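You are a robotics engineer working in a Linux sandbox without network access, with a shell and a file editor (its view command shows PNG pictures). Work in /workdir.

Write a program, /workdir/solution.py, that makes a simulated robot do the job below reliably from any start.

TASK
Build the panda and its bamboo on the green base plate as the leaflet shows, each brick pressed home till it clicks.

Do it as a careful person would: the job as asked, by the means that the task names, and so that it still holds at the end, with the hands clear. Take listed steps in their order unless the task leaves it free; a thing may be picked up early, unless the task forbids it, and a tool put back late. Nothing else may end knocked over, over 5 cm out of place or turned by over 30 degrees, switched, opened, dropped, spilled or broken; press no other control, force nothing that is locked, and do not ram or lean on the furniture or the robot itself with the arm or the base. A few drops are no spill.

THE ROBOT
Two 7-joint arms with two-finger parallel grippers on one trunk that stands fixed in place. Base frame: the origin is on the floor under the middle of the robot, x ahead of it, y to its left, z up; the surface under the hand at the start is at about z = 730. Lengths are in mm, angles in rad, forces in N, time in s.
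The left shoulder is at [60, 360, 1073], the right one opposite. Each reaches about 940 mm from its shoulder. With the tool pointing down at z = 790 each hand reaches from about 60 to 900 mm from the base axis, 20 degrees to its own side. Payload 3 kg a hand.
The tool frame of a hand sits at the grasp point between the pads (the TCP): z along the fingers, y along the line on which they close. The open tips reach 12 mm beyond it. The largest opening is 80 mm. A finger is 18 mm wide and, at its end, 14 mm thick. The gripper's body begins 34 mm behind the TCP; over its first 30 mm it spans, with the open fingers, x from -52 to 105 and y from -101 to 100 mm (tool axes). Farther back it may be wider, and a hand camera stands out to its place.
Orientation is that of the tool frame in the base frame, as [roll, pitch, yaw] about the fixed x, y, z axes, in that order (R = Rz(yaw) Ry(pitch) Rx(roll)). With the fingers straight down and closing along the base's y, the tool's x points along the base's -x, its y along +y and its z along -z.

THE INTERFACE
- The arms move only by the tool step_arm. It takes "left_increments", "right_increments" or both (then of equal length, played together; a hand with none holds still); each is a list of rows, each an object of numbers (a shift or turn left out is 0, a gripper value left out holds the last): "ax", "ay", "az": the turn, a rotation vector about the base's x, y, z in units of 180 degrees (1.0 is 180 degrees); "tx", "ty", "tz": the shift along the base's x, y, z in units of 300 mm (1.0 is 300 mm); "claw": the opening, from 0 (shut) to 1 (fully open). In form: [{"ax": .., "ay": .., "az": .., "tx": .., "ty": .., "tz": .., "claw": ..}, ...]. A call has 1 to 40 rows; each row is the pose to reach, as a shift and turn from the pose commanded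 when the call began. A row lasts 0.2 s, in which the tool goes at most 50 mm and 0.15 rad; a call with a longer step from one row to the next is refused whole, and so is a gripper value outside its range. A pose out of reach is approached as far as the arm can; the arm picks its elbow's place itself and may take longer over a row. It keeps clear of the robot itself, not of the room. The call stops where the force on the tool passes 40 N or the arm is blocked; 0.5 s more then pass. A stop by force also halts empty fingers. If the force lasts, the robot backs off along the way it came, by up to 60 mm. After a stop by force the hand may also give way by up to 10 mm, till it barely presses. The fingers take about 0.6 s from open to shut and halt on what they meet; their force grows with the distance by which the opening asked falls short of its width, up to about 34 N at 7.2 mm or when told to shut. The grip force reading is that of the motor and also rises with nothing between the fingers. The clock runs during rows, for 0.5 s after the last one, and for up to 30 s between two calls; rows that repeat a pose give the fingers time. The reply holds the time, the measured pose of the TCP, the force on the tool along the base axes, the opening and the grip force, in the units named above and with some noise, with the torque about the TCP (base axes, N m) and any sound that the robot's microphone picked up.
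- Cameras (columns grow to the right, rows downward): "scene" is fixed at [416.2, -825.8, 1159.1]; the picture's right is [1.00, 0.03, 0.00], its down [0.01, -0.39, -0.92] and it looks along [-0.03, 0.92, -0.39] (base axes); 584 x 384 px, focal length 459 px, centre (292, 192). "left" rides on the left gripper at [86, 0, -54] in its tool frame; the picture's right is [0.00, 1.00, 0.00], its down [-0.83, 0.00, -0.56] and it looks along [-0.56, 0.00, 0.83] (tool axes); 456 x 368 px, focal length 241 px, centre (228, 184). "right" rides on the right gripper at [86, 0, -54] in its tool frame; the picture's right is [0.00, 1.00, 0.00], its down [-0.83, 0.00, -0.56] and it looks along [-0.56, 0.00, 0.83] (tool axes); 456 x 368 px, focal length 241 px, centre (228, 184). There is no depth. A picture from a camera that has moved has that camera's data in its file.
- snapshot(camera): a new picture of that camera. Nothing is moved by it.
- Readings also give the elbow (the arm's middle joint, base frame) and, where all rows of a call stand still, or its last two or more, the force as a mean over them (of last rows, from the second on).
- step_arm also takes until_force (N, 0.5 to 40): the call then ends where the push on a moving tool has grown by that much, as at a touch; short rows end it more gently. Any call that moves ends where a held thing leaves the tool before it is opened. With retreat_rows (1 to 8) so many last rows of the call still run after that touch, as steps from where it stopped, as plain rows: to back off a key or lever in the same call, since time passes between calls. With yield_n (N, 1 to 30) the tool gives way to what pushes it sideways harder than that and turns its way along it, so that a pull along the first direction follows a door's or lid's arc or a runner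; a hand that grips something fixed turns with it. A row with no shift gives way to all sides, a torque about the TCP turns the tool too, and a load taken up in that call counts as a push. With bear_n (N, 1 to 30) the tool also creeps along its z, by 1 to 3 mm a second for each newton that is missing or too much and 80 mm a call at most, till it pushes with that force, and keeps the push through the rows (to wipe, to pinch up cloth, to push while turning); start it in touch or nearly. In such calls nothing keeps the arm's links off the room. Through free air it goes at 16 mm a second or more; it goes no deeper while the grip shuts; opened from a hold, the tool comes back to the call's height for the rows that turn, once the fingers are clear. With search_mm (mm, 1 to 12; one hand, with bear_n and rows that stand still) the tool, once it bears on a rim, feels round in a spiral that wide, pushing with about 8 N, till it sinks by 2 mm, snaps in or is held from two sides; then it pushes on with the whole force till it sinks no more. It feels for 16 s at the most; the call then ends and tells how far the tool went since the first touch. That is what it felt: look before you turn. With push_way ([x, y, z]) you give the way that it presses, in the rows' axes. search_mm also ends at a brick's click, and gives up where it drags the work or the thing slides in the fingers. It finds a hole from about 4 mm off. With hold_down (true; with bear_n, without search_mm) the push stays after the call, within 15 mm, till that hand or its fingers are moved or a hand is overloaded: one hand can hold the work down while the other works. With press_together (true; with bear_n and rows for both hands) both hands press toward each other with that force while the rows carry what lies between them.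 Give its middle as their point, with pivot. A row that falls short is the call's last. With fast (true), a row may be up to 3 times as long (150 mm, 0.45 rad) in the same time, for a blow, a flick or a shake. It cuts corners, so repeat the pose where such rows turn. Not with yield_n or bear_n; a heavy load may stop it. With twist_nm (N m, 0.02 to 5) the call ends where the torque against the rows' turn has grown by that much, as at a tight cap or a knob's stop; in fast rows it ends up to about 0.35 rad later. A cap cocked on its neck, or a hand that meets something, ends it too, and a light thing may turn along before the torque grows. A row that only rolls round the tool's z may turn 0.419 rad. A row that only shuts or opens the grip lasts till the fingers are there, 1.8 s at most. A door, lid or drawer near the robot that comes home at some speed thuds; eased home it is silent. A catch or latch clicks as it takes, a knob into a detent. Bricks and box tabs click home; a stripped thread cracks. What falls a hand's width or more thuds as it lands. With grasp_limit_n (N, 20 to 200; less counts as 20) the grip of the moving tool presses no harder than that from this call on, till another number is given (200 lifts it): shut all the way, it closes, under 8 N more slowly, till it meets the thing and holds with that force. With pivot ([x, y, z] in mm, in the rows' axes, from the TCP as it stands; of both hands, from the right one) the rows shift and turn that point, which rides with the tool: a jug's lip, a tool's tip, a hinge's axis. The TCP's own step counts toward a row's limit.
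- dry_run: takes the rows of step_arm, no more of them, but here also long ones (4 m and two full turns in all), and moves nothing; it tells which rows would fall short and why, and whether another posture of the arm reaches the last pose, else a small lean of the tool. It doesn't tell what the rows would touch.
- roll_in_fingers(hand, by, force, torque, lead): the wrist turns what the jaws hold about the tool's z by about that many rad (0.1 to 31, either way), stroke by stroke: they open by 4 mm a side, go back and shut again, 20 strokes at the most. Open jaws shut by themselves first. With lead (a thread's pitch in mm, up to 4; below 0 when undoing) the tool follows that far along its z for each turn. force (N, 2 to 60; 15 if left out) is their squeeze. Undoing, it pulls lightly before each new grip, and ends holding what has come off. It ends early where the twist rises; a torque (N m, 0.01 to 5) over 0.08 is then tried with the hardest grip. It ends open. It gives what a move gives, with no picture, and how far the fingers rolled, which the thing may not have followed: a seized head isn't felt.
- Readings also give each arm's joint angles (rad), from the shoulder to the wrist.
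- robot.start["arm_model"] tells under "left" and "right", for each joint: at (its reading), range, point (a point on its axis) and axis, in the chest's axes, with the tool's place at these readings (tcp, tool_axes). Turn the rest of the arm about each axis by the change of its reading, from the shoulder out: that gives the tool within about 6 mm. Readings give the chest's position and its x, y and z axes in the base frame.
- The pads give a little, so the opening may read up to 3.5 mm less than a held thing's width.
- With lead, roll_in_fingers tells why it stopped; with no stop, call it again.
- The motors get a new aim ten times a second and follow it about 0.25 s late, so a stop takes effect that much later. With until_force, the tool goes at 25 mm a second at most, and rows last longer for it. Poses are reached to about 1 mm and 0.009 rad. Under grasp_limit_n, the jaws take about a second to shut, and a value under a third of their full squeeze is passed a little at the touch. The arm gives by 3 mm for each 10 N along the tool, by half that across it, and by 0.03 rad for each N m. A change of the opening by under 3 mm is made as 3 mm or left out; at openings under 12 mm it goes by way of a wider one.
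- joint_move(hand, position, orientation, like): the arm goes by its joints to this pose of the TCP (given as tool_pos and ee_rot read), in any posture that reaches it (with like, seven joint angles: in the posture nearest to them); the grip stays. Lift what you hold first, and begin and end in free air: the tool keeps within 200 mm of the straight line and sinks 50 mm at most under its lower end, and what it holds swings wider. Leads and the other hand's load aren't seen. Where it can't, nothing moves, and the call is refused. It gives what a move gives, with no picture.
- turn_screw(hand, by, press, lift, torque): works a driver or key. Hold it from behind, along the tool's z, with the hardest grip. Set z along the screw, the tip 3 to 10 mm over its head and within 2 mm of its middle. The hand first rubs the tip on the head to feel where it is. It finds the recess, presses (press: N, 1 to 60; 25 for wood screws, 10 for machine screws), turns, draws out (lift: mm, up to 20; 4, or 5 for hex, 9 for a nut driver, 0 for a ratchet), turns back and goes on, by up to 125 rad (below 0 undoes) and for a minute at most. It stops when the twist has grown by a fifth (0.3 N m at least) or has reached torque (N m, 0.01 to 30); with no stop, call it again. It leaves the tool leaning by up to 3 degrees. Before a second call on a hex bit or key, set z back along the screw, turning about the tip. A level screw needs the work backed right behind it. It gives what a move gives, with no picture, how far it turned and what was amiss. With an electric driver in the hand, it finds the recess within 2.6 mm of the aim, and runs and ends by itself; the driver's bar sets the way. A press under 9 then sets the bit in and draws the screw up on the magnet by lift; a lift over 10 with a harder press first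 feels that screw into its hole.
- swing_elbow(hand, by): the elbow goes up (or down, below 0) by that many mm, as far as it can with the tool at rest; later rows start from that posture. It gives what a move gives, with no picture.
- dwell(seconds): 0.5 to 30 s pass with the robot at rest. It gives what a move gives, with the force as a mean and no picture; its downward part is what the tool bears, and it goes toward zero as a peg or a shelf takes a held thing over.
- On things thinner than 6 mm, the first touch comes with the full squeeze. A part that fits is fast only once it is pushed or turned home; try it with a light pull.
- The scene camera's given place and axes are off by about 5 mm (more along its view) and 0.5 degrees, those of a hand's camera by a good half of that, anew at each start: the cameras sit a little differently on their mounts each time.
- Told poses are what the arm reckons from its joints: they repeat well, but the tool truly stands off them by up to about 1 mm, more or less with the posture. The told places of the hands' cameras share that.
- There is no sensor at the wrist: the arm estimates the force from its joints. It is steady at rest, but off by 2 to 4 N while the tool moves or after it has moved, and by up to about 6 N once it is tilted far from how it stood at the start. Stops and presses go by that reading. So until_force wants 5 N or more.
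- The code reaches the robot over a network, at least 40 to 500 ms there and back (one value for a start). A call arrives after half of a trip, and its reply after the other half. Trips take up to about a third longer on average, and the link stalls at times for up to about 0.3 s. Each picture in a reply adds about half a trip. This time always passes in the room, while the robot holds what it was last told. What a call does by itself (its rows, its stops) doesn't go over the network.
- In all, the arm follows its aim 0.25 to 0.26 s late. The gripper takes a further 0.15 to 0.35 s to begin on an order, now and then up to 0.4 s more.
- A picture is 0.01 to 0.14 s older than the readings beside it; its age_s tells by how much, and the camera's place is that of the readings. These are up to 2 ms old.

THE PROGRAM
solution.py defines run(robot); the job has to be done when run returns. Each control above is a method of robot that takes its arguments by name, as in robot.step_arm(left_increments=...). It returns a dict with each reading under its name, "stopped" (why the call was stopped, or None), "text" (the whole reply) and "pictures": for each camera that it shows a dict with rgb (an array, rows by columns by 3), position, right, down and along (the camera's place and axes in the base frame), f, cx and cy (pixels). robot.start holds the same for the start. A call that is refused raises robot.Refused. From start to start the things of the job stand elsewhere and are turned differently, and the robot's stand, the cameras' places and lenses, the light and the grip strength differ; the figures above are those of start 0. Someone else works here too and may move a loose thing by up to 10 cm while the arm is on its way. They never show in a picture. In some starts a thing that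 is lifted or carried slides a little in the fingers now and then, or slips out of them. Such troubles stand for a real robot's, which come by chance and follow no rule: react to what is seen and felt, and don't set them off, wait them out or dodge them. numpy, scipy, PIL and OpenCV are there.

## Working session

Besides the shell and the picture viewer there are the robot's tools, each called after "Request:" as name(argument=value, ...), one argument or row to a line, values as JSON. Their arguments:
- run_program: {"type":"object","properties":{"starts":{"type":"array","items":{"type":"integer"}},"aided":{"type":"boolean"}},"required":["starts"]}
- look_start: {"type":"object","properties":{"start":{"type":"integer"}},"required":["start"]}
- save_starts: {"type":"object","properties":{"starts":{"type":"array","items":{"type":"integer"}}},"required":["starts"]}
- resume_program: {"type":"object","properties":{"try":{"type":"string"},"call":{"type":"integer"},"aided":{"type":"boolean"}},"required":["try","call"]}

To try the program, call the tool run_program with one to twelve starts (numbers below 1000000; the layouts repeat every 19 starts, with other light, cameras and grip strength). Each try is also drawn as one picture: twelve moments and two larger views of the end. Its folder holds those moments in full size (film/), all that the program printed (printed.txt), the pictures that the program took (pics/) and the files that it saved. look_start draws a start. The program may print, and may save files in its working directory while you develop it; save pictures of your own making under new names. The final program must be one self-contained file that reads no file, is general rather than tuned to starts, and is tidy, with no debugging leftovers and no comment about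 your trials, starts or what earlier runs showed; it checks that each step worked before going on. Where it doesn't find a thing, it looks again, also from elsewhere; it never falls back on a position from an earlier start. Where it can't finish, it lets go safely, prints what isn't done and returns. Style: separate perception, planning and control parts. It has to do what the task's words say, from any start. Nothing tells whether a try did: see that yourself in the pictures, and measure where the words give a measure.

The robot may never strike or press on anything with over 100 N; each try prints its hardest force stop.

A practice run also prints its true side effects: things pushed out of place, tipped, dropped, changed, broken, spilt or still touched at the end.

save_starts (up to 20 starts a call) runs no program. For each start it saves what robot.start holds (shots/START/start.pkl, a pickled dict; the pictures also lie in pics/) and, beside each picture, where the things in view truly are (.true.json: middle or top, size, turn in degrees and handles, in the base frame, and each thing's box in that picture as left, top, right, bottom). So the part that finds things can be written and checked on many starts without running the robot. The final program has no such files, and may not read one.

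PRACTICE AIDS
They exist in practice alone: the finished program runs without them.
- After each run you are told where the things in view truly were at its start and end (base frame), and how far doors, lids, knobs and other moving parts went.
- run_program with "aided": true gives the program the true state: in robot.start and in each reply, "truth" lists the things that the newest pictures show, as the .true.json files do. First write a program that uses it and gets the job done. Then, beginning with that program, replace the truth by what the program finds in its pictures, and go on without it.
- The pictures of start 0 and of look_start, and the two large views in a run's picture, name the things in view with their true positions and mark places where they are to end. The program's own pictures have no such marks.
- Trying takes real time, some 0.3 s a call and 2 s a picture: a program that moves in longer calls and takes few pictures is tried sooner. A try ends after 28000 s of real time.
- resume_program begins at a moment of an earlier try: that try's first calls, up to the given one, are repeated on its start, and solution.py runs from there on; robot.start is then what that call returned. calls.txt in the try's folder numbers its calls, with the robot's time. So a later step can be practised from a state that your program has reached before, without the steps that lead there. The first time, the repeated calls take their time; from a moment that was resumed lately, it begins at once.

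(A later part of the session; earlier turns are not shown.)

```bash
cd /workdir; cat lg; grep -n "== seat [4567] " runs/035_start75/log.txt runs/035_start78/log.txt; awk '/== seat 5 /{p=1} p{print; n++} n>50{exit}' runs/035_start75/log.txt | cut -c1-220
```

```text
#!/bin/bash
# lg RUN_startN [from-seat] [to-seat] [width]: compact log
awk -v s="${2:--1}" -v e="${3:-99}" '/== seat/{if($4>=s)on=1; if($4>e)exit} s<0||on' /workdir/runs/$1/log.txt | grep -v "fingers\|HEARD click" | sed 's/  */ /g; s/\[ /[/g; s/\. / /g; s/\.\]/]/g; s/ brick//; s/ F \[[^]]*\] w [0-9.]*//; /feel/s/ left \[[^]]*\]//' | cut -c1-${4:-170}
runs/035_start75/log.txt:71: 213.9 == seat 4 white 2x2 plate cpu 36 19:13:16 call 118
runs/035_start75/log.txt:88: 245.2 == seat 5 white 2x2 plate cpu 37 19:14:15 call 137
runs/035_start78/log.txt:61: 219.0 == seat 4 white 2x2 plate cpu 35 19:14:37 call 108
runs/035_start78/log.txt:77: 251.4 == seat 5 white 2x2 plate cpu 36 19:15:45 call 126
 245.2 == seat 5 white 2x2 plate cpu 37 19:14:15 call 137
 245.2  move left white 2x2 plate direct [435.6 341.8 749.3] w 32.0 lean 0 up [0. 0. 1.]
 248.1  #30 identify white 2x2 plate ->  [435.6 342.  735.8] [ -0.    0.3  -0.1  -0.1   0.1 -21.5]
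 251.4    feel 7 free left [-0.2 -0.  -0.9] F [2.1 1.  1. ] w 43.3
 253.4    fingers 0 30.2
 256.2  #31 held 0.69 [-0.1 -0.  -1.  24.7  0.  -0.2]
 256.2  #31 build 0.70 [-0.2 -0.1 -0.1  0.8  0.8 -1. ]
 258.8    feel 7 free left [0.  0.  0.2] F [0.6 0.7 1.3] w 30.2 rel [ 0.5 -0.   9.2] [ 2.   3.6 -5.1]
 262.1    feel 19.2 touch left [ 2.1 -2.1  9.2] F [1.  1.8 2.9] w 30.2 rel [ 0.1 -0.2  0.5] [ 2.   5.6 -5.1]
 262.1  #32 held 0.45 [-0.   0.2 -0.  19.2 -0.  -0.4]
 263.9    fingers 39.2 39.1
 268.7    feel 5 free left [ 0.   0.2 -0.1] F [-0.7  0.   0.6] w 30.8
 269.7    knead 18.0 h -5.0 [-0.1  0.3 -0.2] lean 0
 269.7    tipheight -5.0 5 0 owed 1
 273.3    feel 5 free left [0.1 0.5 0. ] F [2.1 0.6 1.2] w 30.8
 274.2    knead 24.0 h -5.0 [-0.3  0.8 -0.2] lean 0
 274.2    tipheight -5.0 5 6 owed 1
 274.2 SETBACK the brick didn't go onto its studs
 275.6    fingers 39.8 39.8
 284.8  #33 build 0.58 [-0.4  1.9  0.2  0.   0.3  4.4]
 284.8  strays white 2x2 plate [33, 34] near [386.4  92.6 735.8] 230 [399.9  98.2 791.2] [360.8  79.5 742.6]
 300.1  strays white 2x2 plate [35, 36, 37] near [399.9  98.2 791.2] 80 [391.  110.  790.8]
 300.1   stray fit white 2x2 plate [391.  110.  790.8] ('1.09', array([386.1,  93.3, 765.7]), 'z', array([ 0.9, -0.6,  9.9]))
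 300.1  EXAMINE True False
 300.1  move left white 2x2 plate RELOCATE [387.1  92.7 776. ] w 32.0 lean 6 up [0. 0. 1.]
 311.2    feel 7 free left [-0.1 -0.1  0.2] F [-0.5  0.9  0.7] w 42.8
 312.8    fingers 0 30.8
 312.8    laying [0. 0. 1.] True lean 0 [ 0.  0. 10.]
 315.3    SHORT left [-0.7  0.4  5.5  6.7  9.6  3.1] [477.3 -21.7 775. ]
 315.3 SETBACK the left hand fell short of its aim
 316.3    SHORT left [ 0.3 -0.2 -6.4  0.4 -3.6 -0. ] [477.6 -21.9 798.6]
 316.3    laying [0. 0. 1.] True lean 0 [ 0.  0. 10.]
 317.8    SHORT left [ 0.2  0.6  5.2 -1.5  4.9  0. ] [496.2  -3.5 774.7]
 317.8 SETBACK the left hand fell short of its aim
 318.8    SHORT left [-0.7  0.3 -5.4  1.2 -4.1 -0. ] [495.5  -3.2 799.3]
 318.8    laying [0. 0. 1.] True lean 0 [ 0.  0. 10.]
 320.2    HEARD click
 321.4    feel 5 touch left [ 0.2 -0.6 29.8] F [ 0.8 -1.9  0.7] w 30.7
 323.1    HEARD pop, click
 323.1    text ['heard: pop, click']
 323.1    fingers 39.7 39.6
 324.1  move left white 2x2 plate direct [478.2 -22.6 749.2] w 32.0 lean 0 up [0. 0. 1.]
 325.7  #38 identify white 2x2 plate -> NONE
 334.3  #40 build None None
 334.3  #40 build 0.59 [ 2.3  2.3  0.3  0.3  0.2 57.4]
 334.3  #40 build None None
 334.3  #40 build 0.59 [ 0.1 -0.1  0.2  0.3  0.4  7.8]
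 334.3  #40 build 0.58 [ 3.3  2.4  0.3 -0.2 -0.1 96.5]
 334.3  #40 build None None
 334.3  #40 build 0.59 [  2.   -0.7   0.2   0.3   0.3 -42.4]
 334.3  #40 SEARCH [  92.3 -116.3    0.3    0.3    0.2    7.4]
```

```bash
cd /workdir; awk '/== seat 5 /{p=1} p{print; n++} n>50{exit}' runs/035_start78/log.txt | cut -c1-220; cat src/e_locate.py
```

```text
 251.4 == seat 5 white 2x2 plate cpu 36 19:15:45 call 126
 251.4  move left white 2x2 plate RELOCATE [419.6 426.5 748.6] w 32.0 lean 19 up [0. 0. 1.]
 256.5  #26 identify white 2x2 plate ->  [419.9 421.8 735.5] [ 0.2 -0.2 -0.   9.1  5.  16.7]
 260.5    feel 7 free left [ 0.4 -0.4  0.1] F [-0.8 -1.  -1.5] w 43.4
 261.9    fingers 0 30.7
 261.9    laying [0. 0. 1.] True lean 0 [-0.  0. 10.]
 268.8    feel 5 touch left [ 0.3 -0.6  4.9] F [-0.4 -0.5 -1. ] w 30.7
 270.3    fingers 39.7 39.8
 271.4  move left white 2x2 plate direct [424.2  31.4 749.6] w 32.0 lean 0 up [0. 0. 1.]
 273.4  #27 identify white 2x2 plate ->  [424.   31.2 736.2] [-0.3 -0.2 -0.   0.  -0.  -2.9]
 276.9    feel 7 free left [-0.1 -0.1 -0.6] F [-0.3  0.6 -0.5] w 42.9
 278.4    fingers 0 30.2
 281.2  #28 held 0.65 [-0.2  0.2 -1.6 18.7  0.   0.4]
 281.2  #28 build 0.66 [-0.4 -0.1  0.2  0.   0.5 -2.5]
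 284.1    feel 7 free left [ 0.2  0.4 -0.6] F [ 0.8 -0.5 -0.5] w 30.2 rel [ 0.4 -0.4  8.4] [-5.  -3.6  0.2]
 287.7    feel 19.2 touch left [ 2.2 -2.  11.8] F [ 1.4 -0.7  0.4] w 30.4 rel [1.4 0.  0.6] [ 3.  -5.6  0.1]
 287.7  #29 held 0.46 [ 0.   0.1 -0.  21.3 -0.  -0.8]
 289.8    fingers 39.4 39.4
 294.9    feel 5 free left [0.2 0.6 0.1] F [ 0.3 -0.3 -0.7] w 30.7
 296.0    knead 18.0 h -5.0 [-0.3  1.4 -0.7] lean 0
 296.0    tipheight -5.0 5 0 owed 1
 299.9    feel 5 free left [ 0.3  0.1 -0.4] F [-0.3  0.  -0.4] w 30.7
 301.0    knead 24.0 h -5.0 [-0.2  1.  -1. ] lean 0
 301.0    tipheight -5.0 5 6 owed 1
 301.0 SETBACK the brick didn't go onto its studs
 302.7    fingers 39.7 39.8
 312.7  #30 build 0.54 [-0.1  0.9 -0.4 -0.4  0.3 -5. ]
 312.7  strays white 2x2 plate [30, 31] near [542.8  31.8 736.2] 230
 329.7  strays white 2x2 plate [32, 33, 34] near [526.9  32.7 766.2] 80 [523.8  27.6 800.2] [514.  -46.  743.2]
 329.7   stray fit white 2x2 plate [523.8  27.6 800.2] ('0.44', array([523.3,  26.5, 795.4]), 'z', array([6.1, 4.8, 6.3]))
 329.7   stray fit white 2x2 plate [514.  -46.  743.2] None
 329.7   stray fit white 2x2 plate [561.8 -41.9 752.1] None
 329.7   stray fit white 2x2 plate [482.  -36.4 752.1] None
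 329.7   stray fit white 2x2 plate [564.1 -10.  752.1] None
 329.7   stray fit white 2x2 plate [532.1  -7.8 752.1] None
 329.7   stray fit white 2x2 plate [484.3  -4.4 752.1] None
 329.7   stray fit white 2x2 plate [566.3  21.9 752.1] ('0.99', array([543.6,  32.1, 765.7]), 'z', array([ 0. ,  0.5, 10. ]))
 329.7   stray fit white 2x2 plate [486.5  27.5 752.1] None
 329.7   stray fit white 2x2 plate [568.5  53.8 752.1] ('0.99', array([543.7,  32.1, 765.8]), 'z', array([-0. ,  0.6, 10. ]))
 329.7   stray fit white 2x2 plate [536.6  56.1 752.1] None
 329.7   stray fit white 2x2 plate [504.7  58.3 752.1] None
 329.7   stray fit white 2x2 plate [570.8  85.8 752.1] ('0.23', array([552.2,  84.2, 759.4]), 'z', array([3.4, 2.2, 9.1]))
 329.7   stray fit white 2x2 plate [538.8  88.  752.1] ('0.27', array([553.9,  86.9, 749.5]), 'z', array([2. , 1.8, 9.6]))
 329.7   stray fit white 2x2 plate [506.9  90.2 752.1] ('0.20', array([489.5,  96.2, 758.2]), 'z', array([ 0.8, -3.5,  9.3]))
 329.7   stray fit white 2x2 plate [513.9 -38.6 771.3] ('0.31', array([525.9, -31.6, 782.5]), 'z', array([2.4, 4.5, 8.6]))
 329.7   stray fit white 2x2 plate [550.3  23.  771.3] ('0.99', array([543.6,  32.1, 765.7]), 'z', array([ 0. ,  0.6, 10. ]))
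 329.7   stray fit white 2x2 plate [519.5  41.2 771.3] ('0.99', array([543.6,  32.1, 765.7]), 'z', array([-0. ,  0.5, 10. ]))
 329.7   stray fit white 2x2 plate [515.1 -22.6 790.5] ('0.31', array([522.2, -28.5, 791.4]), 'z', array([-3.1, -4.1,  8.6]))
 329.7   stray fit white 2x2 plate [517.3   9.3 790.5] ('0.44', array([512.7,  23.9, 784.2]), 'z', array([-2. ,  1. ,  9.8]))
 329.7   stray fit white 2x2 plate [545.9 -40.8 777.7] ('0.54', array([541.1, -27.4, 771.3]), 'z', array([5.1, 1.1, 8.5]))
 329.7  EXAMINE True True
# ======================================================================================
# Perception: close looks at a loose brick, a held brick and the build
# ======================================================================================

X, Y, Z, ABOUT_X, ABOUT_Y, ABOUT_Z = np.eye(6)
SURE = 3.0                  # the quality of a sighting from close by


def middle_of(kind, placed):
    return apply(placed, (0, 0, kind.height / 2))


def is_aslant(placed):
    return tilt_of(placed) > 0.04


def settle_loose(views, table, kind, guess, search=False):
    """The kind's best fit to the views among its resting poses near the guess."""
    model, fits = loose_model(kind), []
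    for rest in table.resting_poses(kind, guess):
        start = rest
        if search:
            start = best_match(views[0], model, rest, [(X, 8), (Y, 8), (0.03 * ABOUT_Z, 5)], middle_of(kind, rest))
        aslant = is_aslant(rest)
        spread = [4, 4, 2, 0.06, 0.06, 0.1] if aslant else [4, 4, 0.3, 0.002, 0.002, 0.1]
        fit = fit_pose(model, views, start, spread)
        fits.append(fit._replace(support=fit.support - 0.03 * aslant))
    return max(fits, key=lambda fit: fit.support)


def identify_loose(view, maps, table, brick):
    """The likeliest kind and pose of a brick in a close view of the place where it was sighted; None if it isn't there.

    A small brick also fits a part of a larger one, so size counts.
    """
    options = []
    for kind, sighting in brick.sightings.items():
        fit = settle_loose([view], table, kind, sighting.pose, search=True)
        outline = outline_quality(view, maps, kind, fit.pose)[0]
        if fit.support + outline / 4 > 0.55:
            score = fit.support + outline / 2 + 0.02 * kind.length * kind.width + 0.04 * (kind == brick.kind)
            options.append((score, Sighting(kind, fit.pose, SURE)))
    return max(options, key=lambda option: option[0], default=(0, None))[1]


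def locate_held(view, kind, held):
    """The fit of the brick between the fingers. It may slide and turn in the plane of the pads; a thin plate also cocks.

    One picture hardly tells its distance, so it counts as only sunk or risen unless another pose fits clearly better.
    """
    model, expected = loose_model(kind), view.tool @ held
    axes = np.kron(np.eye(2), flat_pose(0, 0, 0, yaw_of(view.tool))[:3, :3])
    nothing = np.zeros_like(view.hidden)

    def fit_from(guess, sideways, pitch):
        spread = np.array([sideways, 0.5, 2, 0.05 if is_thin(kind) else 0.006, pitch, 0.006])
        return fit_pose(model, [view], guess, axes @ np.diag(spread ** -2.0) @ axes.T, hidden=nothing)

    middle = middle_of(kind, expected)
    ray = unit(middle - view.eye)
    sweeps = [(np.r_[1.5 * ray, 0, 0, 0], 6), (np.r_[0.6 * np.cross(ray, view.tool[:3, 1]), 0, 0, 0], 16),
              (axes @ ABOUT_Y * 0.05, 6)]
    turned = fit_from(best_match(view, model, expected, sweeps, middle, nothing), 2, 0.05)
    shifted = fit_from(nudged(expected, np.r_[middle_of(kind, turned.pose) - middle, 0, 0, 0]), 2, 0.001)
    sunk = fit_from(best_match(view, model, expected, [(0.5 * Z, 20)], middle, nothing), 0.35, 0.001)
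    still = fit_from(expected, 0.35, 0.001)
    return max((still, 0.0), (sunk, 0.02), (shifted, 0.08), (turned, 0.12), key=lambda pair: pair[0].support - pair[1])[0]


def edge_support(view, model, placed, chosen, hidden=None):
    """The share of the chosen points in sight that lie on an edge, and their number."""
    index = model.seen(view, placed, hidden)
    index = index[chosen[index]]
    if not len(index):
        return 0.0, 0
    offset, distinct = nearest_edges(view, *model.image_edges(view, placed, index)[1:], model.glint[index], 1.0)
    return float((distinct * np.exp(-0.5 * offset ** 2)).mean()), len(index)


def is_on_grid(view, model, placed, hidden=None):
    """A plate's studs also fit a whole pitch to the side. Tells whether its outline fits best at this pose."""
    outlines = [edge_support(view, model, placed @ pose(PITCH * np.array(shift)), model.group == model.BOX, hidden)[0]
                for shift in ((0, 0, 0), (1, 0, 0), (-1, 0, 0), (0, 1, 0), (0, -1, 0))]
    return outlines[0] > max(outlines[1:]) - 0.05


def locate_plate(view, maps, plate):
    """The fit of the bare base plate in a view whose camera is only roughly known, or None."""
    model, spread, ray = edge_model(build_blocks(())), [8, 8, 8, 0.03, 0.03, 0.03], np.r_[unit(plate[:3, 3] - view.eye), 0, 0, 0]
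    fits = []
    for radius, step in ((30, 4.5), (8, 2.5), (5, 1.5)):
        matches = [slide_to_match(view, model, nudged(plate, step * (farther * ray + 0.006 * yaw * ABOUT_Z)), radius, maps["green"])
                   for farther, yaw in product(range(-4, 5), (-1, 0, 1))]
        _, plate = max(matches, key=lambda match: match[0])
        fits.append(fit_pose(model, [view], fit_pose(model, [view], plate, spread).pose, spread))
    return max((fit for fit in fits if fit.support > 0.5 and is_on_grid(view, model, fit.pose)),
               key=lambda fit: fit.support, default=None)


def locate_build(view, seats, plate, hidden=None):
    """The fit of the base plate with the bricks on it, or None where it isn't within some mm of that pose."""
    model = edge_model(build_blocks(seats))
    guess = best_match(view, model, plate, [(X, 5), (Y, 5), (0.0125 * ABOUT_Z, 4)], plate[:3, 3], hidden)
    fit = fit_pose(model, [view], guess, [3, 3, 1, 0.002, 0.002, 0.03], hidden=hidden)
    return fit if fit.support > 0.42 and is_on_grid(view, model, fit.pose, hidden) else None


def search_build(view, seats, plate, hidden=None):
    """The fit of the build anywhere in the view, or None."""
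    model = edge_model(build_blocks(seats))
    matches = [slide_to_match(view, model, plate @ flat_pose(0, 0, 0, yaw), 130, hidden=hidden)
               for yaw in np.arange(-1.5, 1.5, 0.05)]
    guesses = [slide_to_match(view, model, guess, 25, hidden=hidden)[1] for _, guess in sorted(matches, key=lambda m: -m[0])[:6]]
    return max(filter(None, (locate_build(view, seats, guess, hidden) for guess in guesses)),
               key=lambda fit: fit.support, default=None)


def panda_lean(view, seats, plate, hidden=None):
    """How far the panda's top stands off its place, in the base frame. It leans where a joint in it has come open."""
    blocks = [seat_block(seat) for seat in seats if seat in PANDA_BODY]
    if len(blocks) < 2:
        return np.zeros(3)
    foot = seat_pose(PANDA_BODY[0])[:3, 3]
    model = edge_model(tuple(b._replace(x=b.x - foot[0], y=b.y - foot[1], z=b.z - foot[2]) for b in blocks))
    upright = plate @ pose(foot)
    sweeps = [(np.r_[0, 0, 0, 0.01 * plate[:3, 0]], 12), (np.r_[0, 0, 0, 0.01 * plate[:3, 1]], 6), (Z, 1)]
    guess = best_match(view, model, upright, sweeps, upright[:3, 3], hidden)
    fit = fit_pose(model, [view], guess, [0.03, 0.03, 0.1, 0.02, 0.02, 0.003], hidden=hidden)
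    return (fit.pose - upright)[:3, 2] * (1, 1, 0) * model.high[:, 2].max() * (fit.support > 0.42)


def hangs(view, seats, resting, carried, pivot, hidden):
    """Whether the build has come along with the hand, perhaps sagging about the pivot, rather than stayed at rest."""
    model = edge_model(build_blocks(seats))
    sweeps = [(X, 1), (Y, 1), (Z, 1), (0.02 * ABOUT_X, 4), (0.02 * ABOUT_Y, 4)]
    lifted = fit_pose(model, [view], best_match(view, model, carried, sweeps, pivot, hidden), [1, 1, 1, 0.02, 0.02, 0.01], hidden=hidden)
    stayed = locate_build(view, seats, resting, hidden)
    rise = apply(lifted.pose @ inverse(resting), pivot)[2] - pivot[2]
    return rise > 4 and (stayed is None or lifted.support > stayed.support)


# ======================================================================================
# Perception: a brick that lies anyhow
# ======================================================================================

@lru_cache(maxsize=None)
def attitudes(kind, most_tilt):
    """Rotations that cover the ways in which a brick may lie."""
    step, rotations = np.pi / 8, []
    for tilt in np.arange(0, most_tilt + 0.01, step):
        count = max(1, round(symmetry(kind) / step * np.sin(tilt)))
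        yaws = np.arange(0, 2 * np.pi if np.sin(tilt) > 0.1 else symmetry(kind), min(0.26, 0.8 / kind.length))
        for way, yaw in product(np.arange(count) * symmetry(kind) / count, yaws):
            rotations.append(Rotation.from_euler("zxz", (way, tilt, yaw)).as_matrix())
    return rotations


def locate_stray(looks, kind, place, most_tilt, could_lie):
    """The likeliest sighting of a brick near a place, from close views, or None. could_lie tells which poses can be."""
    model, (view, maps), views = loose_model(kind), looks[0], [view for view, _ in looks]
    size = full_size(kind)
    radius = int((0.2 * size[0] + 14) * view.focal / np.linalg.norm(place - view.eye))
    matches = [slide_to_match(view, model, pose(place, rotation) @ pose((0, 0, -size[2] / 2)), radius, maps[kind.colour], anchor=place)
               for rotation in attitudes(kind, most_tilt)]
    sightings = []
    for _, guess in sorted(matches, key=lambda match: -match[0])[:40]:
        middle = middle_of(kind, guess)
        guess = best_match(views[1], model, guess, [(np.r_[1.5 * unit(middle - view.eye), 0, 0, 0], 12)], middle)
        fit = fit_pose(model, views, guess, [5, 5, 5, 0.2, 0.2, 0.2], reaches=(4, 3, 2.5, 1.8, 1.5, 1.2, 0.9, 0.7, 0.7))
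        if could_lie(kind, fit.pose):
            outline = np.mean([outline_quality(*look, kind, fit.pose)[0] for look in looks])
            sightings.append(((fit.support - 0.2) * fit.count * (0.5 + outline), Sighting(kind, fit.pose, fit.support + outline / 2)))
    return max(sightings, key=lambda pair: pair[0], default=(0, None))[1]


# ======================================================================================
# Perception: what is known of the scene
# ======================================================================================

class LooseBrick:
    """A brick on the table, with a sighting for each kind that it may be. A tumbled one doesn't stand flat on the table."""

    def __init__(self, sightings, tumbled=False):
        self.sightings = {s.kind: s for s in sightings}
        self.kind, self.pose, self.quality = max(sightings, key=lambda s: s.quality)
        self.tumbled = tumbled
        self.spare = False      # the leaflet has no use for it, so it may not be what it seems
        self.shifted = False    # it lies where a hand has put it

    def corners(self):
        return apply(self.pose, loose_model(self.kind).corners())

    def overlaps(self, other):
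        return any((np.abs(apply(inverse(a.pose), b.pose[:3, 3])[:2]) < half_size(a.kind) + 4).all()
                   for a, b in ((self, other), (other, self)))


class Scene:
    """The table, the loose bricks, and the base plate with the bricks seated so far."""

    def __init__(self):
        self.level = TABLE_LEVEL + MAT_THICKNESS
        self.table = None
        self.plate = None
        self.seats = ()
        self.loose = []

    def find_plate(self, looks):
        found = [sightings[0] for view, maps in looks for sightings in find_bricks(view, maps, [BASE_PLATE], self.level)]
        best = max(found, key=lambda sighting: sighting.quality, default=None)
        if best is None or best.quality < 1.0:
            return False
        self.set_plate(best.pose)
        return True

    def set_plate(self, placed):
        self.plate = flat_pose(*placed[:2, 3], self.level, yaw_of(placed))

    def needed(self):
        return Counter(seat.kind for seat in LEAFLET[len(self.seats):])

    def stock(self):
        return Counter(brick.kind for brick in self.loose if not brick.spare)

    def sort_out(self):
        """Takes each loose brick for that kind which makes the stock suit the rest of the leaflet best."""
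        needed = list(self.needed().elements())
        gains = np.array([[brick.sightings[kind].quality if kind in brick.sightings else 0.0 for kind in needed]
                          for brick in self.loose]).reshape(len(self.loose), len(needed))
        uses = dict(zip(*linear_sum_assignment(gains, maximize=True)))
        for index, brick in enumerate(self.loose):
            brick.spare = index not in uses or gains[index, uses[index]] == 0
            if not brick.spare:
                brick.kind, brick.pose, brick.quality = brick.sightings[needed[uses[index]]]

    def build_outline(self, view, colour=None):
        """Mask of the build, or of its parts of one colour."""
        model, mask = edge_model(build_blocks(self.seats)), np.zeros_like(view.hidden)
        for index, block in enumerate(model.blocks):
            if colour in (None, block.colour):
                mask |= view.outline(apply(self.plate, model.corners(index)), grow=2)
        return mask

    def upright_bricks(self, looks):
        """The upright loose bricks in these views of the table. Their outlines are added to the colour maps."""
        sighted = []
        for view, maps in looks:
            build = self.build_outline(view)
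            maps["brick"] = np.float32(build)
            outside = {name: values * (1 - build) for name, values in maps.items()}
            for sightings in find_bricks(view, outside, BRICK_KINDS, self.level - 1, lambda at: self.table.within_mat(at) > -150):
                best = sightings[0]
                if best.quality > 1.05:
                    sighted.append(LooseBrick([s for s in sightings if s.quality > best.quality - 0.35
                                               or s.kind.length == best.kind.length]))
                    maps["brick"] += view.outline(sighted[-1].corners(), grow=3) * (best.quality > 1.15)
        bricks = []
        for brick in sorted(sighted, key=lambda brick: -brick.quality):
            if not any(brick.overlaps(other) for other in bricks):
                bricks.append(brick)
        views = [view for view, _ in looks]
        return [LooseBrick([Sighting(s.kind, fit.pose, s.quality + fit.support) for s in brick.sightings.values()
                            for fit in [settle_loose(views, self.table, s.kind, s.pose)]]) for brick in bricks]

    def check_stock(self, looks):
        """Keeps of the stock only what these views of the whole table show again."""
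        seen = self.upright_bricks(looks)
        self.loose = [brick for brick in self.loose if any(
            brick.kind in other.sightings and np.linalg.norm((other.pose - brick.pose)[:3, 3]) < 8 for other in seen)]

    def forget_gone(self, looks):
        """Drops from the stock the bricks in whose places these views show bare table."""
        def is_gone(brick):
            bare = []
            for view, maps in looks:
                if view.shows(view.project(brick.corners())).all():
                    bare.append((maps["mat"] + maps["wood"])[cv2.erode(view.outline(brick.corners()), disc(1)) > 0].mean())
            return bool(bare) and min(bare) > 0.5
        self.loose = [brick for brick in self.loose if not is_gone(brick)]

    def stray_places(self, looks, kind, near, reach):
        """Places within reach where the views show the kind's colour though no known brick is there, the likeliest first."""
        model = edge_model(build_blocks(self.seats))
        flat = self.table.places[::2, ::2].reshape(-1, 2)
        flat = flat[(np.linalg.norm(flat - near[:2], axis=1) < reach) & (self.table.within_mat(flat) > -130)]
        by_build = (np.abs((flat - self.plate[:2, 3]) @ self.plate[:2, :2]) < half_size(BASE_PLATE) + 30).all(1)
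        highest = np.where(by_build, model.high[:, 2].max() + 30, 6 + full_size(kind)[0] / 2)
        points = np.concatenate([np.c_[flat, np.full(len(flat), self.level + z)][z <= highest] for z in range(4, 180, 6)])
        evidence, witnesses = np.zeros(len(points)), np.zeros(len(points))
        for view, maps in looks:
            known = self.build_outline(view, kind.colour) | view.hidden
            for brick in self.loose:
                known |= view.outline(brick.corners(), grow=2)
            unexplained = stray_patches(view, maps, kind, known, self.level)
            pixels = view.project(points)
            shown = view.shows(pixels, known)
            evidence[shown] += cv2.GaussianBlur(unexplained, (0, 0), 2)[tuple(np.round(pixels[shown]).astype(int).T[::-1])]
            witnesses += shown
        score = evidence / (witnesses + 0.5)
        score *= np.where(self.table.tops(points, 6) > self.table.table_level, 0.6, 1)
        places, size = [], full_size(kind)[0]
        while len(points) and score.max() > 0.3 and len(places) < 12:
            apart = np.linalg.norm(points - points[score.argmax()], axis=1)
            place = points[(apart < size) & (score > 0.8 * score.max())].mean(0)
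            places.append((np.linalg.norm(place[:2] - near[:2]) / 1500 - score.max(), place))
            score[np.linalg.norm(points[:, :2] - place[:2], axis=1) < 0.6 * size + 20] = 0
            score[apart < 12] = 0
        return [place for _, place in sorted(places, key=lambda pair: pair[0])]

    def perches(self, kind):
        """Places spread over the build at which a brick could have come to rest."""
        places = []
        for stud in apply(self.plate, edge_model(build_blocks(self.seats)).studs) + (0, 0, STUD_HEIGHT + full_size(kind)[2] / 2):
            if all(np.linalg.norm((stud - place) * (1, 1, 2)) > 2 * PITCH - 1 for place in places):
                places.append(stud)
        return places
```

```bash
cd /workdir; ls runs/035_start75 | head -30; ls runs/035_start75/film; sed -n 136,162p runs/035_start75/calls.txt | cut -c1-260
```

```text
calls.txt
film
film.png
log.txt
pics
printed.txt
solution.py
state0.pkl
state1.pkl
state2.pkl
state3.pkl
state4.pkl
state5.pkl
table.pkl
views.pkl
00_0s.png
01_23s.png
02_43s.png
03_64s.png
04_81s.png
05_120s.png
06_142s.png
07_178s.png
08_212s.png
09_265s.png
10_315s.png
11_375s.png
136 243.6 s step_arm
137 245.2 s step_arm
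138 245.7 s dry_run
139 248.1 s step_arm
140 248.3 s snapshot
141 251.4 s step_arm
142 253.4 s step_arm
143 253.7 s dry_run
144 256.2 s step_arm
145 256.5 s snapshot
146 258.8 s step_arm
147 262.1 s step_arm
148 262.3 s snapshot
149 263.9 s step_arm
150 265.0 s step_arm
151 266.4 s step_arm
152 268.7 s step_arm
153 269.7 s step_arm
154 270.9 s step_arm
155 273.3 s step_arm
156 274.2 s step_arm
157 275.6 s step_arm
158 276.7 s step_arm
159 276.9 s dry_run
160 280.5 s step_arm
161 280.7 s snapshot
162 281.1 s dry_run
```

```bash
cd /workdir; rm -f v/*.png; python3 -c "
from PIL import Image
im=Image.open('runs/035_start75/film/09_265s.png'); print(im.size); im.save('v/a.png')"
```

```text
(640, 400)
```

View /workdir/runs/035_start75/film/09_265s.png

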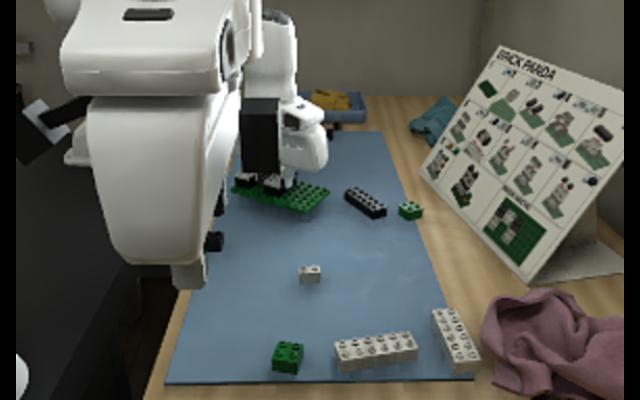

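```bash
cd /workdir; cat ed.py; cat src/b_edges.py
```

```text
def edit(p,*pairs):
    s=open(p).read()
    for a,b in pairs:
        assert s.count(a)==1,(p,a,s.count(a))
        s=s.replace(a,b)
    open(p,'w').write(s)
def between(p,a,b,new):
    s=open(p).read(); i=s.index(a); j=s.index(b,i); open(p,'w').write(s[:i]+new+s[j:])
# ======================================================================================
# Perception: pictures and edge models
# ======================================================================================

BLACK_INSET = 0.22          # in a picture, the light round a black brick eats this far into it


class View:
    """A picture with the poses of its hand and its camera (x right, y down, z along the view)."""

    def __init__(self, picture, tool, mount):
        self.rgb = np.asarray(picture["rgb"])[..., :3]
        self.tool, self.camera = tool, tool @ mount
        self.focal = picture["f"]
        self.centre = np.array([picture["cx"], picture["cy"]]) - 0.5
        self.hidden = np.zeros(self.rgb.shape[:2], np.uint8)
        self.smooth = cv2.GaussianBlur(self.rgb.astype(np.float32), (0, 0), 0.6)
        self.slope_x = cv2.Scharr(self.smooth, cv2.CV_32F, 1, 0, scale=1 / 32)
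        self.slope_y = cv2.Scharr(self.smooth, cv2.CV_32F, 0, 1, scale=1 / 32)
        self.grain = max(0.4, float(np.percentile(np.linalg.norm(self.slope_x, axis=2), 40)))

    @property
    def eye(self):
        return self.camera[:3, 3]

    def project(self, points):
        local = (points - self.eye) @ self.camera[:3, :3]
        return local[..., :2] / np.maximum(local[..., 2:], 1.0) * self.focal + self.centre

    def on_level(self, pixels, z):
        """Where the rays through these pixels meet the level z."""
        flat = (np.asarray(pixels, float) - self.centre) / self.focal
        rays = np.concatenate([flat, np.ones(flat.shape[:-1] + (1,))], -1) @ self.camera[:3, :3].T
        return self.eye + rays * (z - self.eye[2]) / np.minimum(rays[..., 2:], -1e-3)

    def outline(self, corners, grow=0):
        """Mask of the convex body with these corners."""
        mask = np.zeros_like(self.hidden)
        hull = cv2.convexHull(np.round(self.project(corners) * 16).astype(np.int32))
        cv2.fillConvexPoly(mask, hull, 1, shift=4)
        return cv2.dilate(mask, np.ones((2 * grow + 1,) * 2, np.uint8)) if grow else mask

    def shows(self, pixels, hidden=None, margin=3):
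        rows, columns = self.hidden.shape
        x, y = np.round(pixels).astype(int).T
        inside = (x >= margin) & (x < columns - margin) & (y >= margin) & (y < rows - margin)
        mask = self.hidden if hidden is None else hidden
        return inside & (mask[y.clip(0, rows - 1), x.clip(0, columns - 1)] == 0)

    def sample(self, image, pixels):
        return cv2.remap(image, pixels.astype(np.float32), None, cv2.INTER_CUBIC, borderMode=cv2.BORDER_REPLICATE)

    def edge_profiles(self, pixels, normals, offsets, glint):
        """The strength of the edge along each normal at the offsets, and of what runs across it.

        With glint (pixels), a thin bright line counts as one edge at its middle, not as two beside it.
        """
        taps = pixels[:, None] + normals[:, None] * offsets[None, :, None]
        slope_x, slope_y = self.sample(self.slope_x, taps), self.sample(self.slope_y, taps)
        nx, ny = normals[:, 0, None, None], normals[:, 1, None, None]
        slope = slope_x * nx + slope_y * ny
        bend = np.gradient(slope, offsets[1] - offsets[0], axis=1) * np.float32(glint)[:, None, None]
        return np.sqrt((slope ** 2 + bend ** 2).sum(2)), np.linalg.norm(slope_y * nx - slope_x * ny, axis=2)

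    @cached_property
    def edge_field(self):
        """Thinned edges as vectors of twice their normal's angle, so that both polarities count alike."""
        xx, yy = (self.slope_x ** 2).sum(2), (self.slope_y ** 2).sum(2)
        xy = 2 * (self.slope_x * self.slope_y).sum(2)
        power = np.hypot(xx - yy, xy) + 1e-6
        angle = 0.5 * np.arctan2(xy, xx - yy)
        normal = np.dstack([np.cos(angle), np.sin(angle)])
        grid = np.dstack(np.meshgrid(np.arange(xx.shape[1]), np.arange(xx.shape[0])))
        ridge = (power >= self.sample(power, grid + normal)) & (power >= self.sample(power, grid - normal))
        weight = ridge / (power + (5 * self.grain) ** 2)
        return 2.2 * cv2.GaussianBlur(np.dstack([(xx - yy) * weight, xy * weight]).astype(np.float32), (0, 0), 0.9)


class EdgeModel:
    """Points along the edges of a body of blocks, with their tangents."""

    def __init__(self, blocks, spacing=1.5):
        self.blocks = blocks
        half = np.array([(b.columns * PITCH / 2, b.rows * PITCH / 2, 0) for b in blocks])
        middle = np.array([(b.x, b.y, b.z) for b in blocks])
        inset = np.array([[BLACK_INSET * (b.colour == "black")] for b in blocks]) + (PLAY, PLAY, 0)
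        self.low = middle - half + inset
        self.high = middle + half - inset + [(0, 0, b.height) for b in blocks]
        studs = np.array([(b.x + (i - (b.columns - 1) / 2) * PITCH, b.y + (j - (b.rows - 1) / 2) * PITCH, b.z + b.height)
                          for b in blocks for i in range(b.columns) for j in range(b.rows)])
        self.studs = studs[self._block_at(studs + (0, 0, 1)) < 0]
        parts = [*self._box_edges(spacing), *self._stud_edges(spacing)]
        self.points = np.concatenate([p[0] for p in parts])
        self.tangents = np.concatenate([np.broadcast_to(p[1], p[0].shape) for p in parts])
        self.group = np.concatenate([np.full(len(p[0]), p[2]) for p in parts])
        self.owner = np.concatenate([np.broadcast_to(p[3], len(p[0])) for p in parts])
        self.weight = np.where(self.group == self.BOX, 1.0, 0.5)
        self.glint = np.where(self.group == self.BOX, 1.1, 0.0)

    BOX, RIM, BORE, FOOT = range(4)

    def _block_at(self, points):
        inside = ((points[:, None] > self.low) & (points[:, None] < self.high)).all(2)
        return np.where(inside.any(1), inside.argmax(1), -1)

    def _box_edges(self, spacing):
        """All box edges but for the seams between flush blocks of one colour."""
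        colours = np.array([b.colour for b in self.blocks] + [""])
        for index, (low, high) in enumerate(zip(self.low, self.high)):
            for axis, sides in product(range(3), product((0, 1), repeat=2)):
                length = high[axis] - low[axis]
                count = max(2, round((length - 2) / spacing))
                points = np.zeros((count, 3))
                points[:, axis] = low[axis] + 1 + (length - 2) * (np.arange(count) + 0.5) / count
                outward = []
                for other, side in zip([a for a in range(3) if a != axis], sides):
                    points[:, other] = (low, high)[side][other]
                    outward.append(np.eye(3)[other] * (2 * side - 1))
                first, second, diagonal = (colours[self._block_at(points + a * outward[0] + b * outward[1])]
                                           for a, b in ((1, -1), (-1, 1), (1, 1)))
                own = colours[index]
                seam = ((first == own) & (second == "") | (second == own) & (first == "")) & (diagonal == "")
                buried = (first != "") & (second != "")
                yield points[~seam & ~buried], np.eye(3)[axis], self.BOX, index

    def _stud_edges(self, spacing):
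        owners = self._block_at(self.studs - (0, 0, 1))
        for radius, z, group in ((STUD_RADIUS, STUD_HEIGHT, self.RIM), (BORE_RADIUS, STUD_HEIGHT, self.BORE),
                                 (STUD_RADIUS, 0.0, self.FOOT)):
            count = 2 * max(3, round(np.pi * radius / spacing / 1.3))
            angle = 2 * np.pi * (np.arange(count) + 0.5) / count
            ring = np.stack([radius * np.cos(angle), radius * np.sin(angle), np.full(count, z)], 1)
            tangent = np.stack([-np.sin(angle), np.cos(angle), np.zeros(count)], 1)
            yield ((self.studs[:, None] + ring).reshape(-1, 3), np.tile(tangent, (len(self.studs), 1)),
                   group, np.repeat(owners, count))

    def unobstructed(self, eye):
        """Which points the body itself leaves open to an eye at this place of its own frame."""
        rays = eye - self.points
        rays = np.where(np.abs(rays) < 1e-6, 1e-6, rays)
        near = (self.low + 0.03 - self.points[:, None]) / rays[:, None]
        far = (self.high - 0.03 - self.points[:, None]) / rays[:, None]
        enter, leave = np.minimum(near, far).max(2), np.maximum(near, far).min(2)
        clear = ~((enter < leave) & (leave > 0)).any(1)
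        index = np.flatnonzero(clear)
        points, rays = self.points[index], rays[index]
        foot = (self.studs[:, 2] - points[:, 2:]) / rays[:, 2:]
        top = foot + (STUD_HEIGHT - 0.05) / rays[:, 2:]
        first, last = np.maximum(np.minimum(foot, top), 0), np.maximum(foot, top)
        dx, dy = self.studs[:, 0] - points[:, :1], self.studs[:, 1] - points[:, 1:2]
        closest = (dx * rays[:, :1] + dy * rays[:, 1:2]) / (rays[:, :1] ** 2 + rays[:, 1:2] ** 2)
        closest = np.minimum(np.maximum(closest, first), last)
        gap = np.hypot(dx - closest * rays[:, :1], dy - closest * rays[:, 1:2])
        clear[index] = ~((last > 0) & (gap < STUD_RADIUS - 0.05)).any(1)
        return clear

    def corners(self, index=0):
        """Corners of a hull round one block and its studs."""
        low, high = self.low[index], self.high[index]
        inset = np.array([1, 1, 0]) * (PITCH / 2 - STUD_RADIUS)
        return np.r_[box_corners(low, high), box_corners(low + inset, high - inset + (0, 0, STUD_HEIGHT))]

    def seen(self, view, placed, hidden=None):
        """Indices of the points that the view shows of the body at this pose."""
        index = np.flatnonzero(self.unobstructed(apply(inverse(placed), view.eye)))
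        points = apply(placed, self.points[index])
        ahead = (points - view.eye) @ view.camera[:3, 2] > 15
        return index[ahead & view.shows(view.project(points), hidden)]

    def image_edges(self, view, placed, index):
        """Base-frame places, pixels and image normals of some of the points."""
        points = apply(placed, self.points[index])
        pixels = view.project(points)
        way = view.project(points + 0.1 * self.tangents[index] @ placed[:3, :3].T) - pixels
        way /= np.maximum(np.linalg.norm(way, axis=1, keepdims=True), 1e-9)
        return points, pixels, np.stack([-way[:, 1], way[:, 0]], 1)


@lru_cache(maxsize=None)
def edge_model(blocks, spacing=1.5):
    return EdgeModel(blocks, spacing)


def nearest_edges(view, pixels, normals, glint, reach):
    """For each pixel the offset along its normal to the likeliest edge, and how distinct that is (0 to 1)."""
    step = 0.5
    count = int(np.ceil((reach * 2 + 1) / step))
    offsets = np.arange(-count, count + 1) * step
    along, across = view.edge_profiles(pixels, normals, offsets, glint)
    before, peak, after = along[:, :-2], along[:, 1:-1], along[:, 2:]
    is_peak = (peak >= before) & (peak > after)
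    place = offsets[1:-1] + step * 0.5 * (before - after) / np.minimum(before - 2 * peak + after, -1e-6)
    place = np.where(is_peak, place, 0.0)
    distinct = peak ** 2 / (peak ** 2 + 4 * across[:, 1:-1] ** 2 + (4 * view.grain) ** 2) * is_peak
    best = (distinct * peak ** 0.3 * np.exp(-0.5 * (place / reach) ** 2)).argmax(1)
    rows = np.arange(len(pixels))
    return place[rows, best], distinct[rows, best]


Fit = namedtuple("Fit", "pose support information count")


def fit_pose(model, views, guess, spread, reaches=(2.5, 1.8, 1.2, 0.9, 0.7, 0.7), prior=None, hidden=None):
    """Draws the model's edges onto those of the views.

    spread holds the standard deviations of the pose about prior (the guess, if left out), or is its
    information matrix. The fit's support is the share of the model's points that found an edge.
    """
    prior = guess if prior is None else prior
    spread = np.asarray(spread, float)
    firmness = spread if spread.ndim == 2 else np.diag(spread ** -2.0)
    placed, support, information, count = guess, 0.0, firmness, 0
    for round_, reach in enumerate(reaches):
        if round_ % 3 == 0:
            shown = [(view, model.seen(view, placed, hidden)) for view in views]
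            shown = [(view, index) for view, index in shown if len(index)]
            count = sum(len(index) for _, index in shown)
            if count < 12:
                return Fit(guess, 0.0, firmness, count)
        slopes, offsets, weights = [], [], []
        for view, index in shown:
            points, pixels, normals = model.image_edges(view, placed, index)
            offset, distinct = nearest_edges(view, pixels, normals, model.glint[index], reach)
            depth = (points - view.eye) @ view.camera[:3, 2]
            inward = -(normals * (pixels - view.centre)).sum(1) / view.focal
            pull = np.c_[normals, inward] @ view.camera[:3, :3].T * (view.focal / depth)[:, None]
            slopes.append(np.c_[pull, np.cross(points - placed[:3, 3], pull)])
            offsets.append(offset)
            weights.append(distinct * model.weight[index])
        slopes, offsets, weights = map(np.concatenate, (slopes, offsets, weights))
        away = difference(placed, prior)
        step = np.zeros(6)
        for _ in range(4):
            miss = offsets - slopes @ step
            weight = weights / (1 + (miss / (0.6 * reach)) ** 2) ** 2
            information = slopes.T @ (slopes * weight[:, None]) + firmness
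            step = np.linalg.solve(information, slopes.T @ (weight * offsets) - firmness @ away)
        placed = nudged(placed, step)
        support = float((weights * np.exp(-0.5 * ((offsets - slopes @ step) / 0.7) ** 2)).sum()
                        / sum(model.weight[index].sum() for _, index in shown))
    return Fit(placed, support, information, count)


def doubled(normals, weights):
    """Normals as the edge field holds them, with weights that add up to 1."""
    x, y = normals.T
    return np.stack([x * x - y * y, 2 * x * y], 1) * (weights / weights.sum())[:, None]


def best_match(view, model, placed, sweeps, pivot, hidden=None):
    """Of the poses round placed, the one whose edges lie best on the view's.

    Each sweep holds a step (shift and turn about the pivot) and how many of them to go to either side.
    """
    index = model.seen(view, placed, hidden)
    if len(index) < 12:
        return placed
    index = index[::1 + len(index) // 400]
    points, _, normals = model.image_edges(view, placed, index)
    counts = np.array(list(product(*(range(-count, count + 1) for _, count in sweeps))))
    steps = counts @ np.array([step for step, _ in sweeps])
    moved = (points - pivot) @ turn(steps[:, 3:]).transpose(0, 2, 1) + pivot + steps[:, None, :3]
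    field = cv2.remap(cv2.GaussianBlur(view.edge_field, (0, 0), 0.9), view.project(moved).astype(np.float32), None,
                      cv2.INTER_LINEAR)
    step = steps[(field * doubled(normals, model.weight[index])).sum((1, 2)).argmax()]
    return nudged(pose(pivot), step) @ pose(-pivot) @ placed


def match_scores(view, model, placed, radius, region=None, hidden=None):
    """How well the body's picture matches the view at each shift of up to radius pixels.

    With a region (a map of the body's colour), its outline also has to enclose that colour.
    """
    index = model.seen(view, placed, hidden)
    if len(index) < 12:
        return np.zeros((2 * radius + 1,) * 2)
    _, pixels, normals = model.image_edges(view, placed, index)
    low = np.floor(pixels.min(0)).astype(int) - 5
    size = np.ceil(pixels.max(0)).astype(int) + 6 - low
    template = np.zeros((size[1], size[0], 2), np.float32)
    np.add.at(template, tuple((np.round(pixels).astype(int) - low).T[::-1]), doubled(normals, model.weight[index]))
    scores = cv2.matchTemplate(window(view.edge_field, low - radius, size + 2 * radius), template, cv2.TM_CCORR)
    if region is not None:
        inside, ring = inside_and_ring(window(view.outline(apply(placed, model.corners())), low, size))
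        template = (inside / max(inside.sum(), 1) - ring / max(ring.sum(), 1)).astype(np.float32)
        scores = scores + cv2.matchTemplate(window(region, low - radius, size + 2 * radius), template, cv2.TM_CCORR)
    return scores


def window(image, low, size):
    """A cut of the image, filled up with zeros beyond its border."""
    shift = np.float32([[1, 0, -low[0]], [0, 1, -low[1]]])
    return cv2.warpAffine(image, shift, (int(size[0]), int(size[1])), flags=cv2.INTER_NEAREST)


def disc(radius):
    return cv2.getStructuringElement(cv2.MORPH_ELLIPSE, (2 * radius + 1,) * 2)


def inside_and_ring(outline):
    """The inner part of a mask, and a band a little outside it."""
    return cv2.erode(outline, disc(1)) > 0, cv2.dilate(outline, disc(4)) > cv2.dilate(outline, disc(1))


def slide_to_match(view, model, placed, radius, region=None, hidden=None, anchor=None):
    """The best score within radius pixels, and the pose slid there at its own height."""
    scores = match_scores(view, model, placed, radius, region, hidden)
    row, column = np.unravel_index(scores.argmax(), scores.shape)
    anchor = apply(placed, (0, 0, model.high[0, 2])) if anchor is None else anchor
    there = view.on_level(view.project(anchor) + (column - radius, row - radius), anchor[2])
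    return float(scores[row, column]), nudged(placed, np.r_[there - anchor, 0, 0, 0])
```

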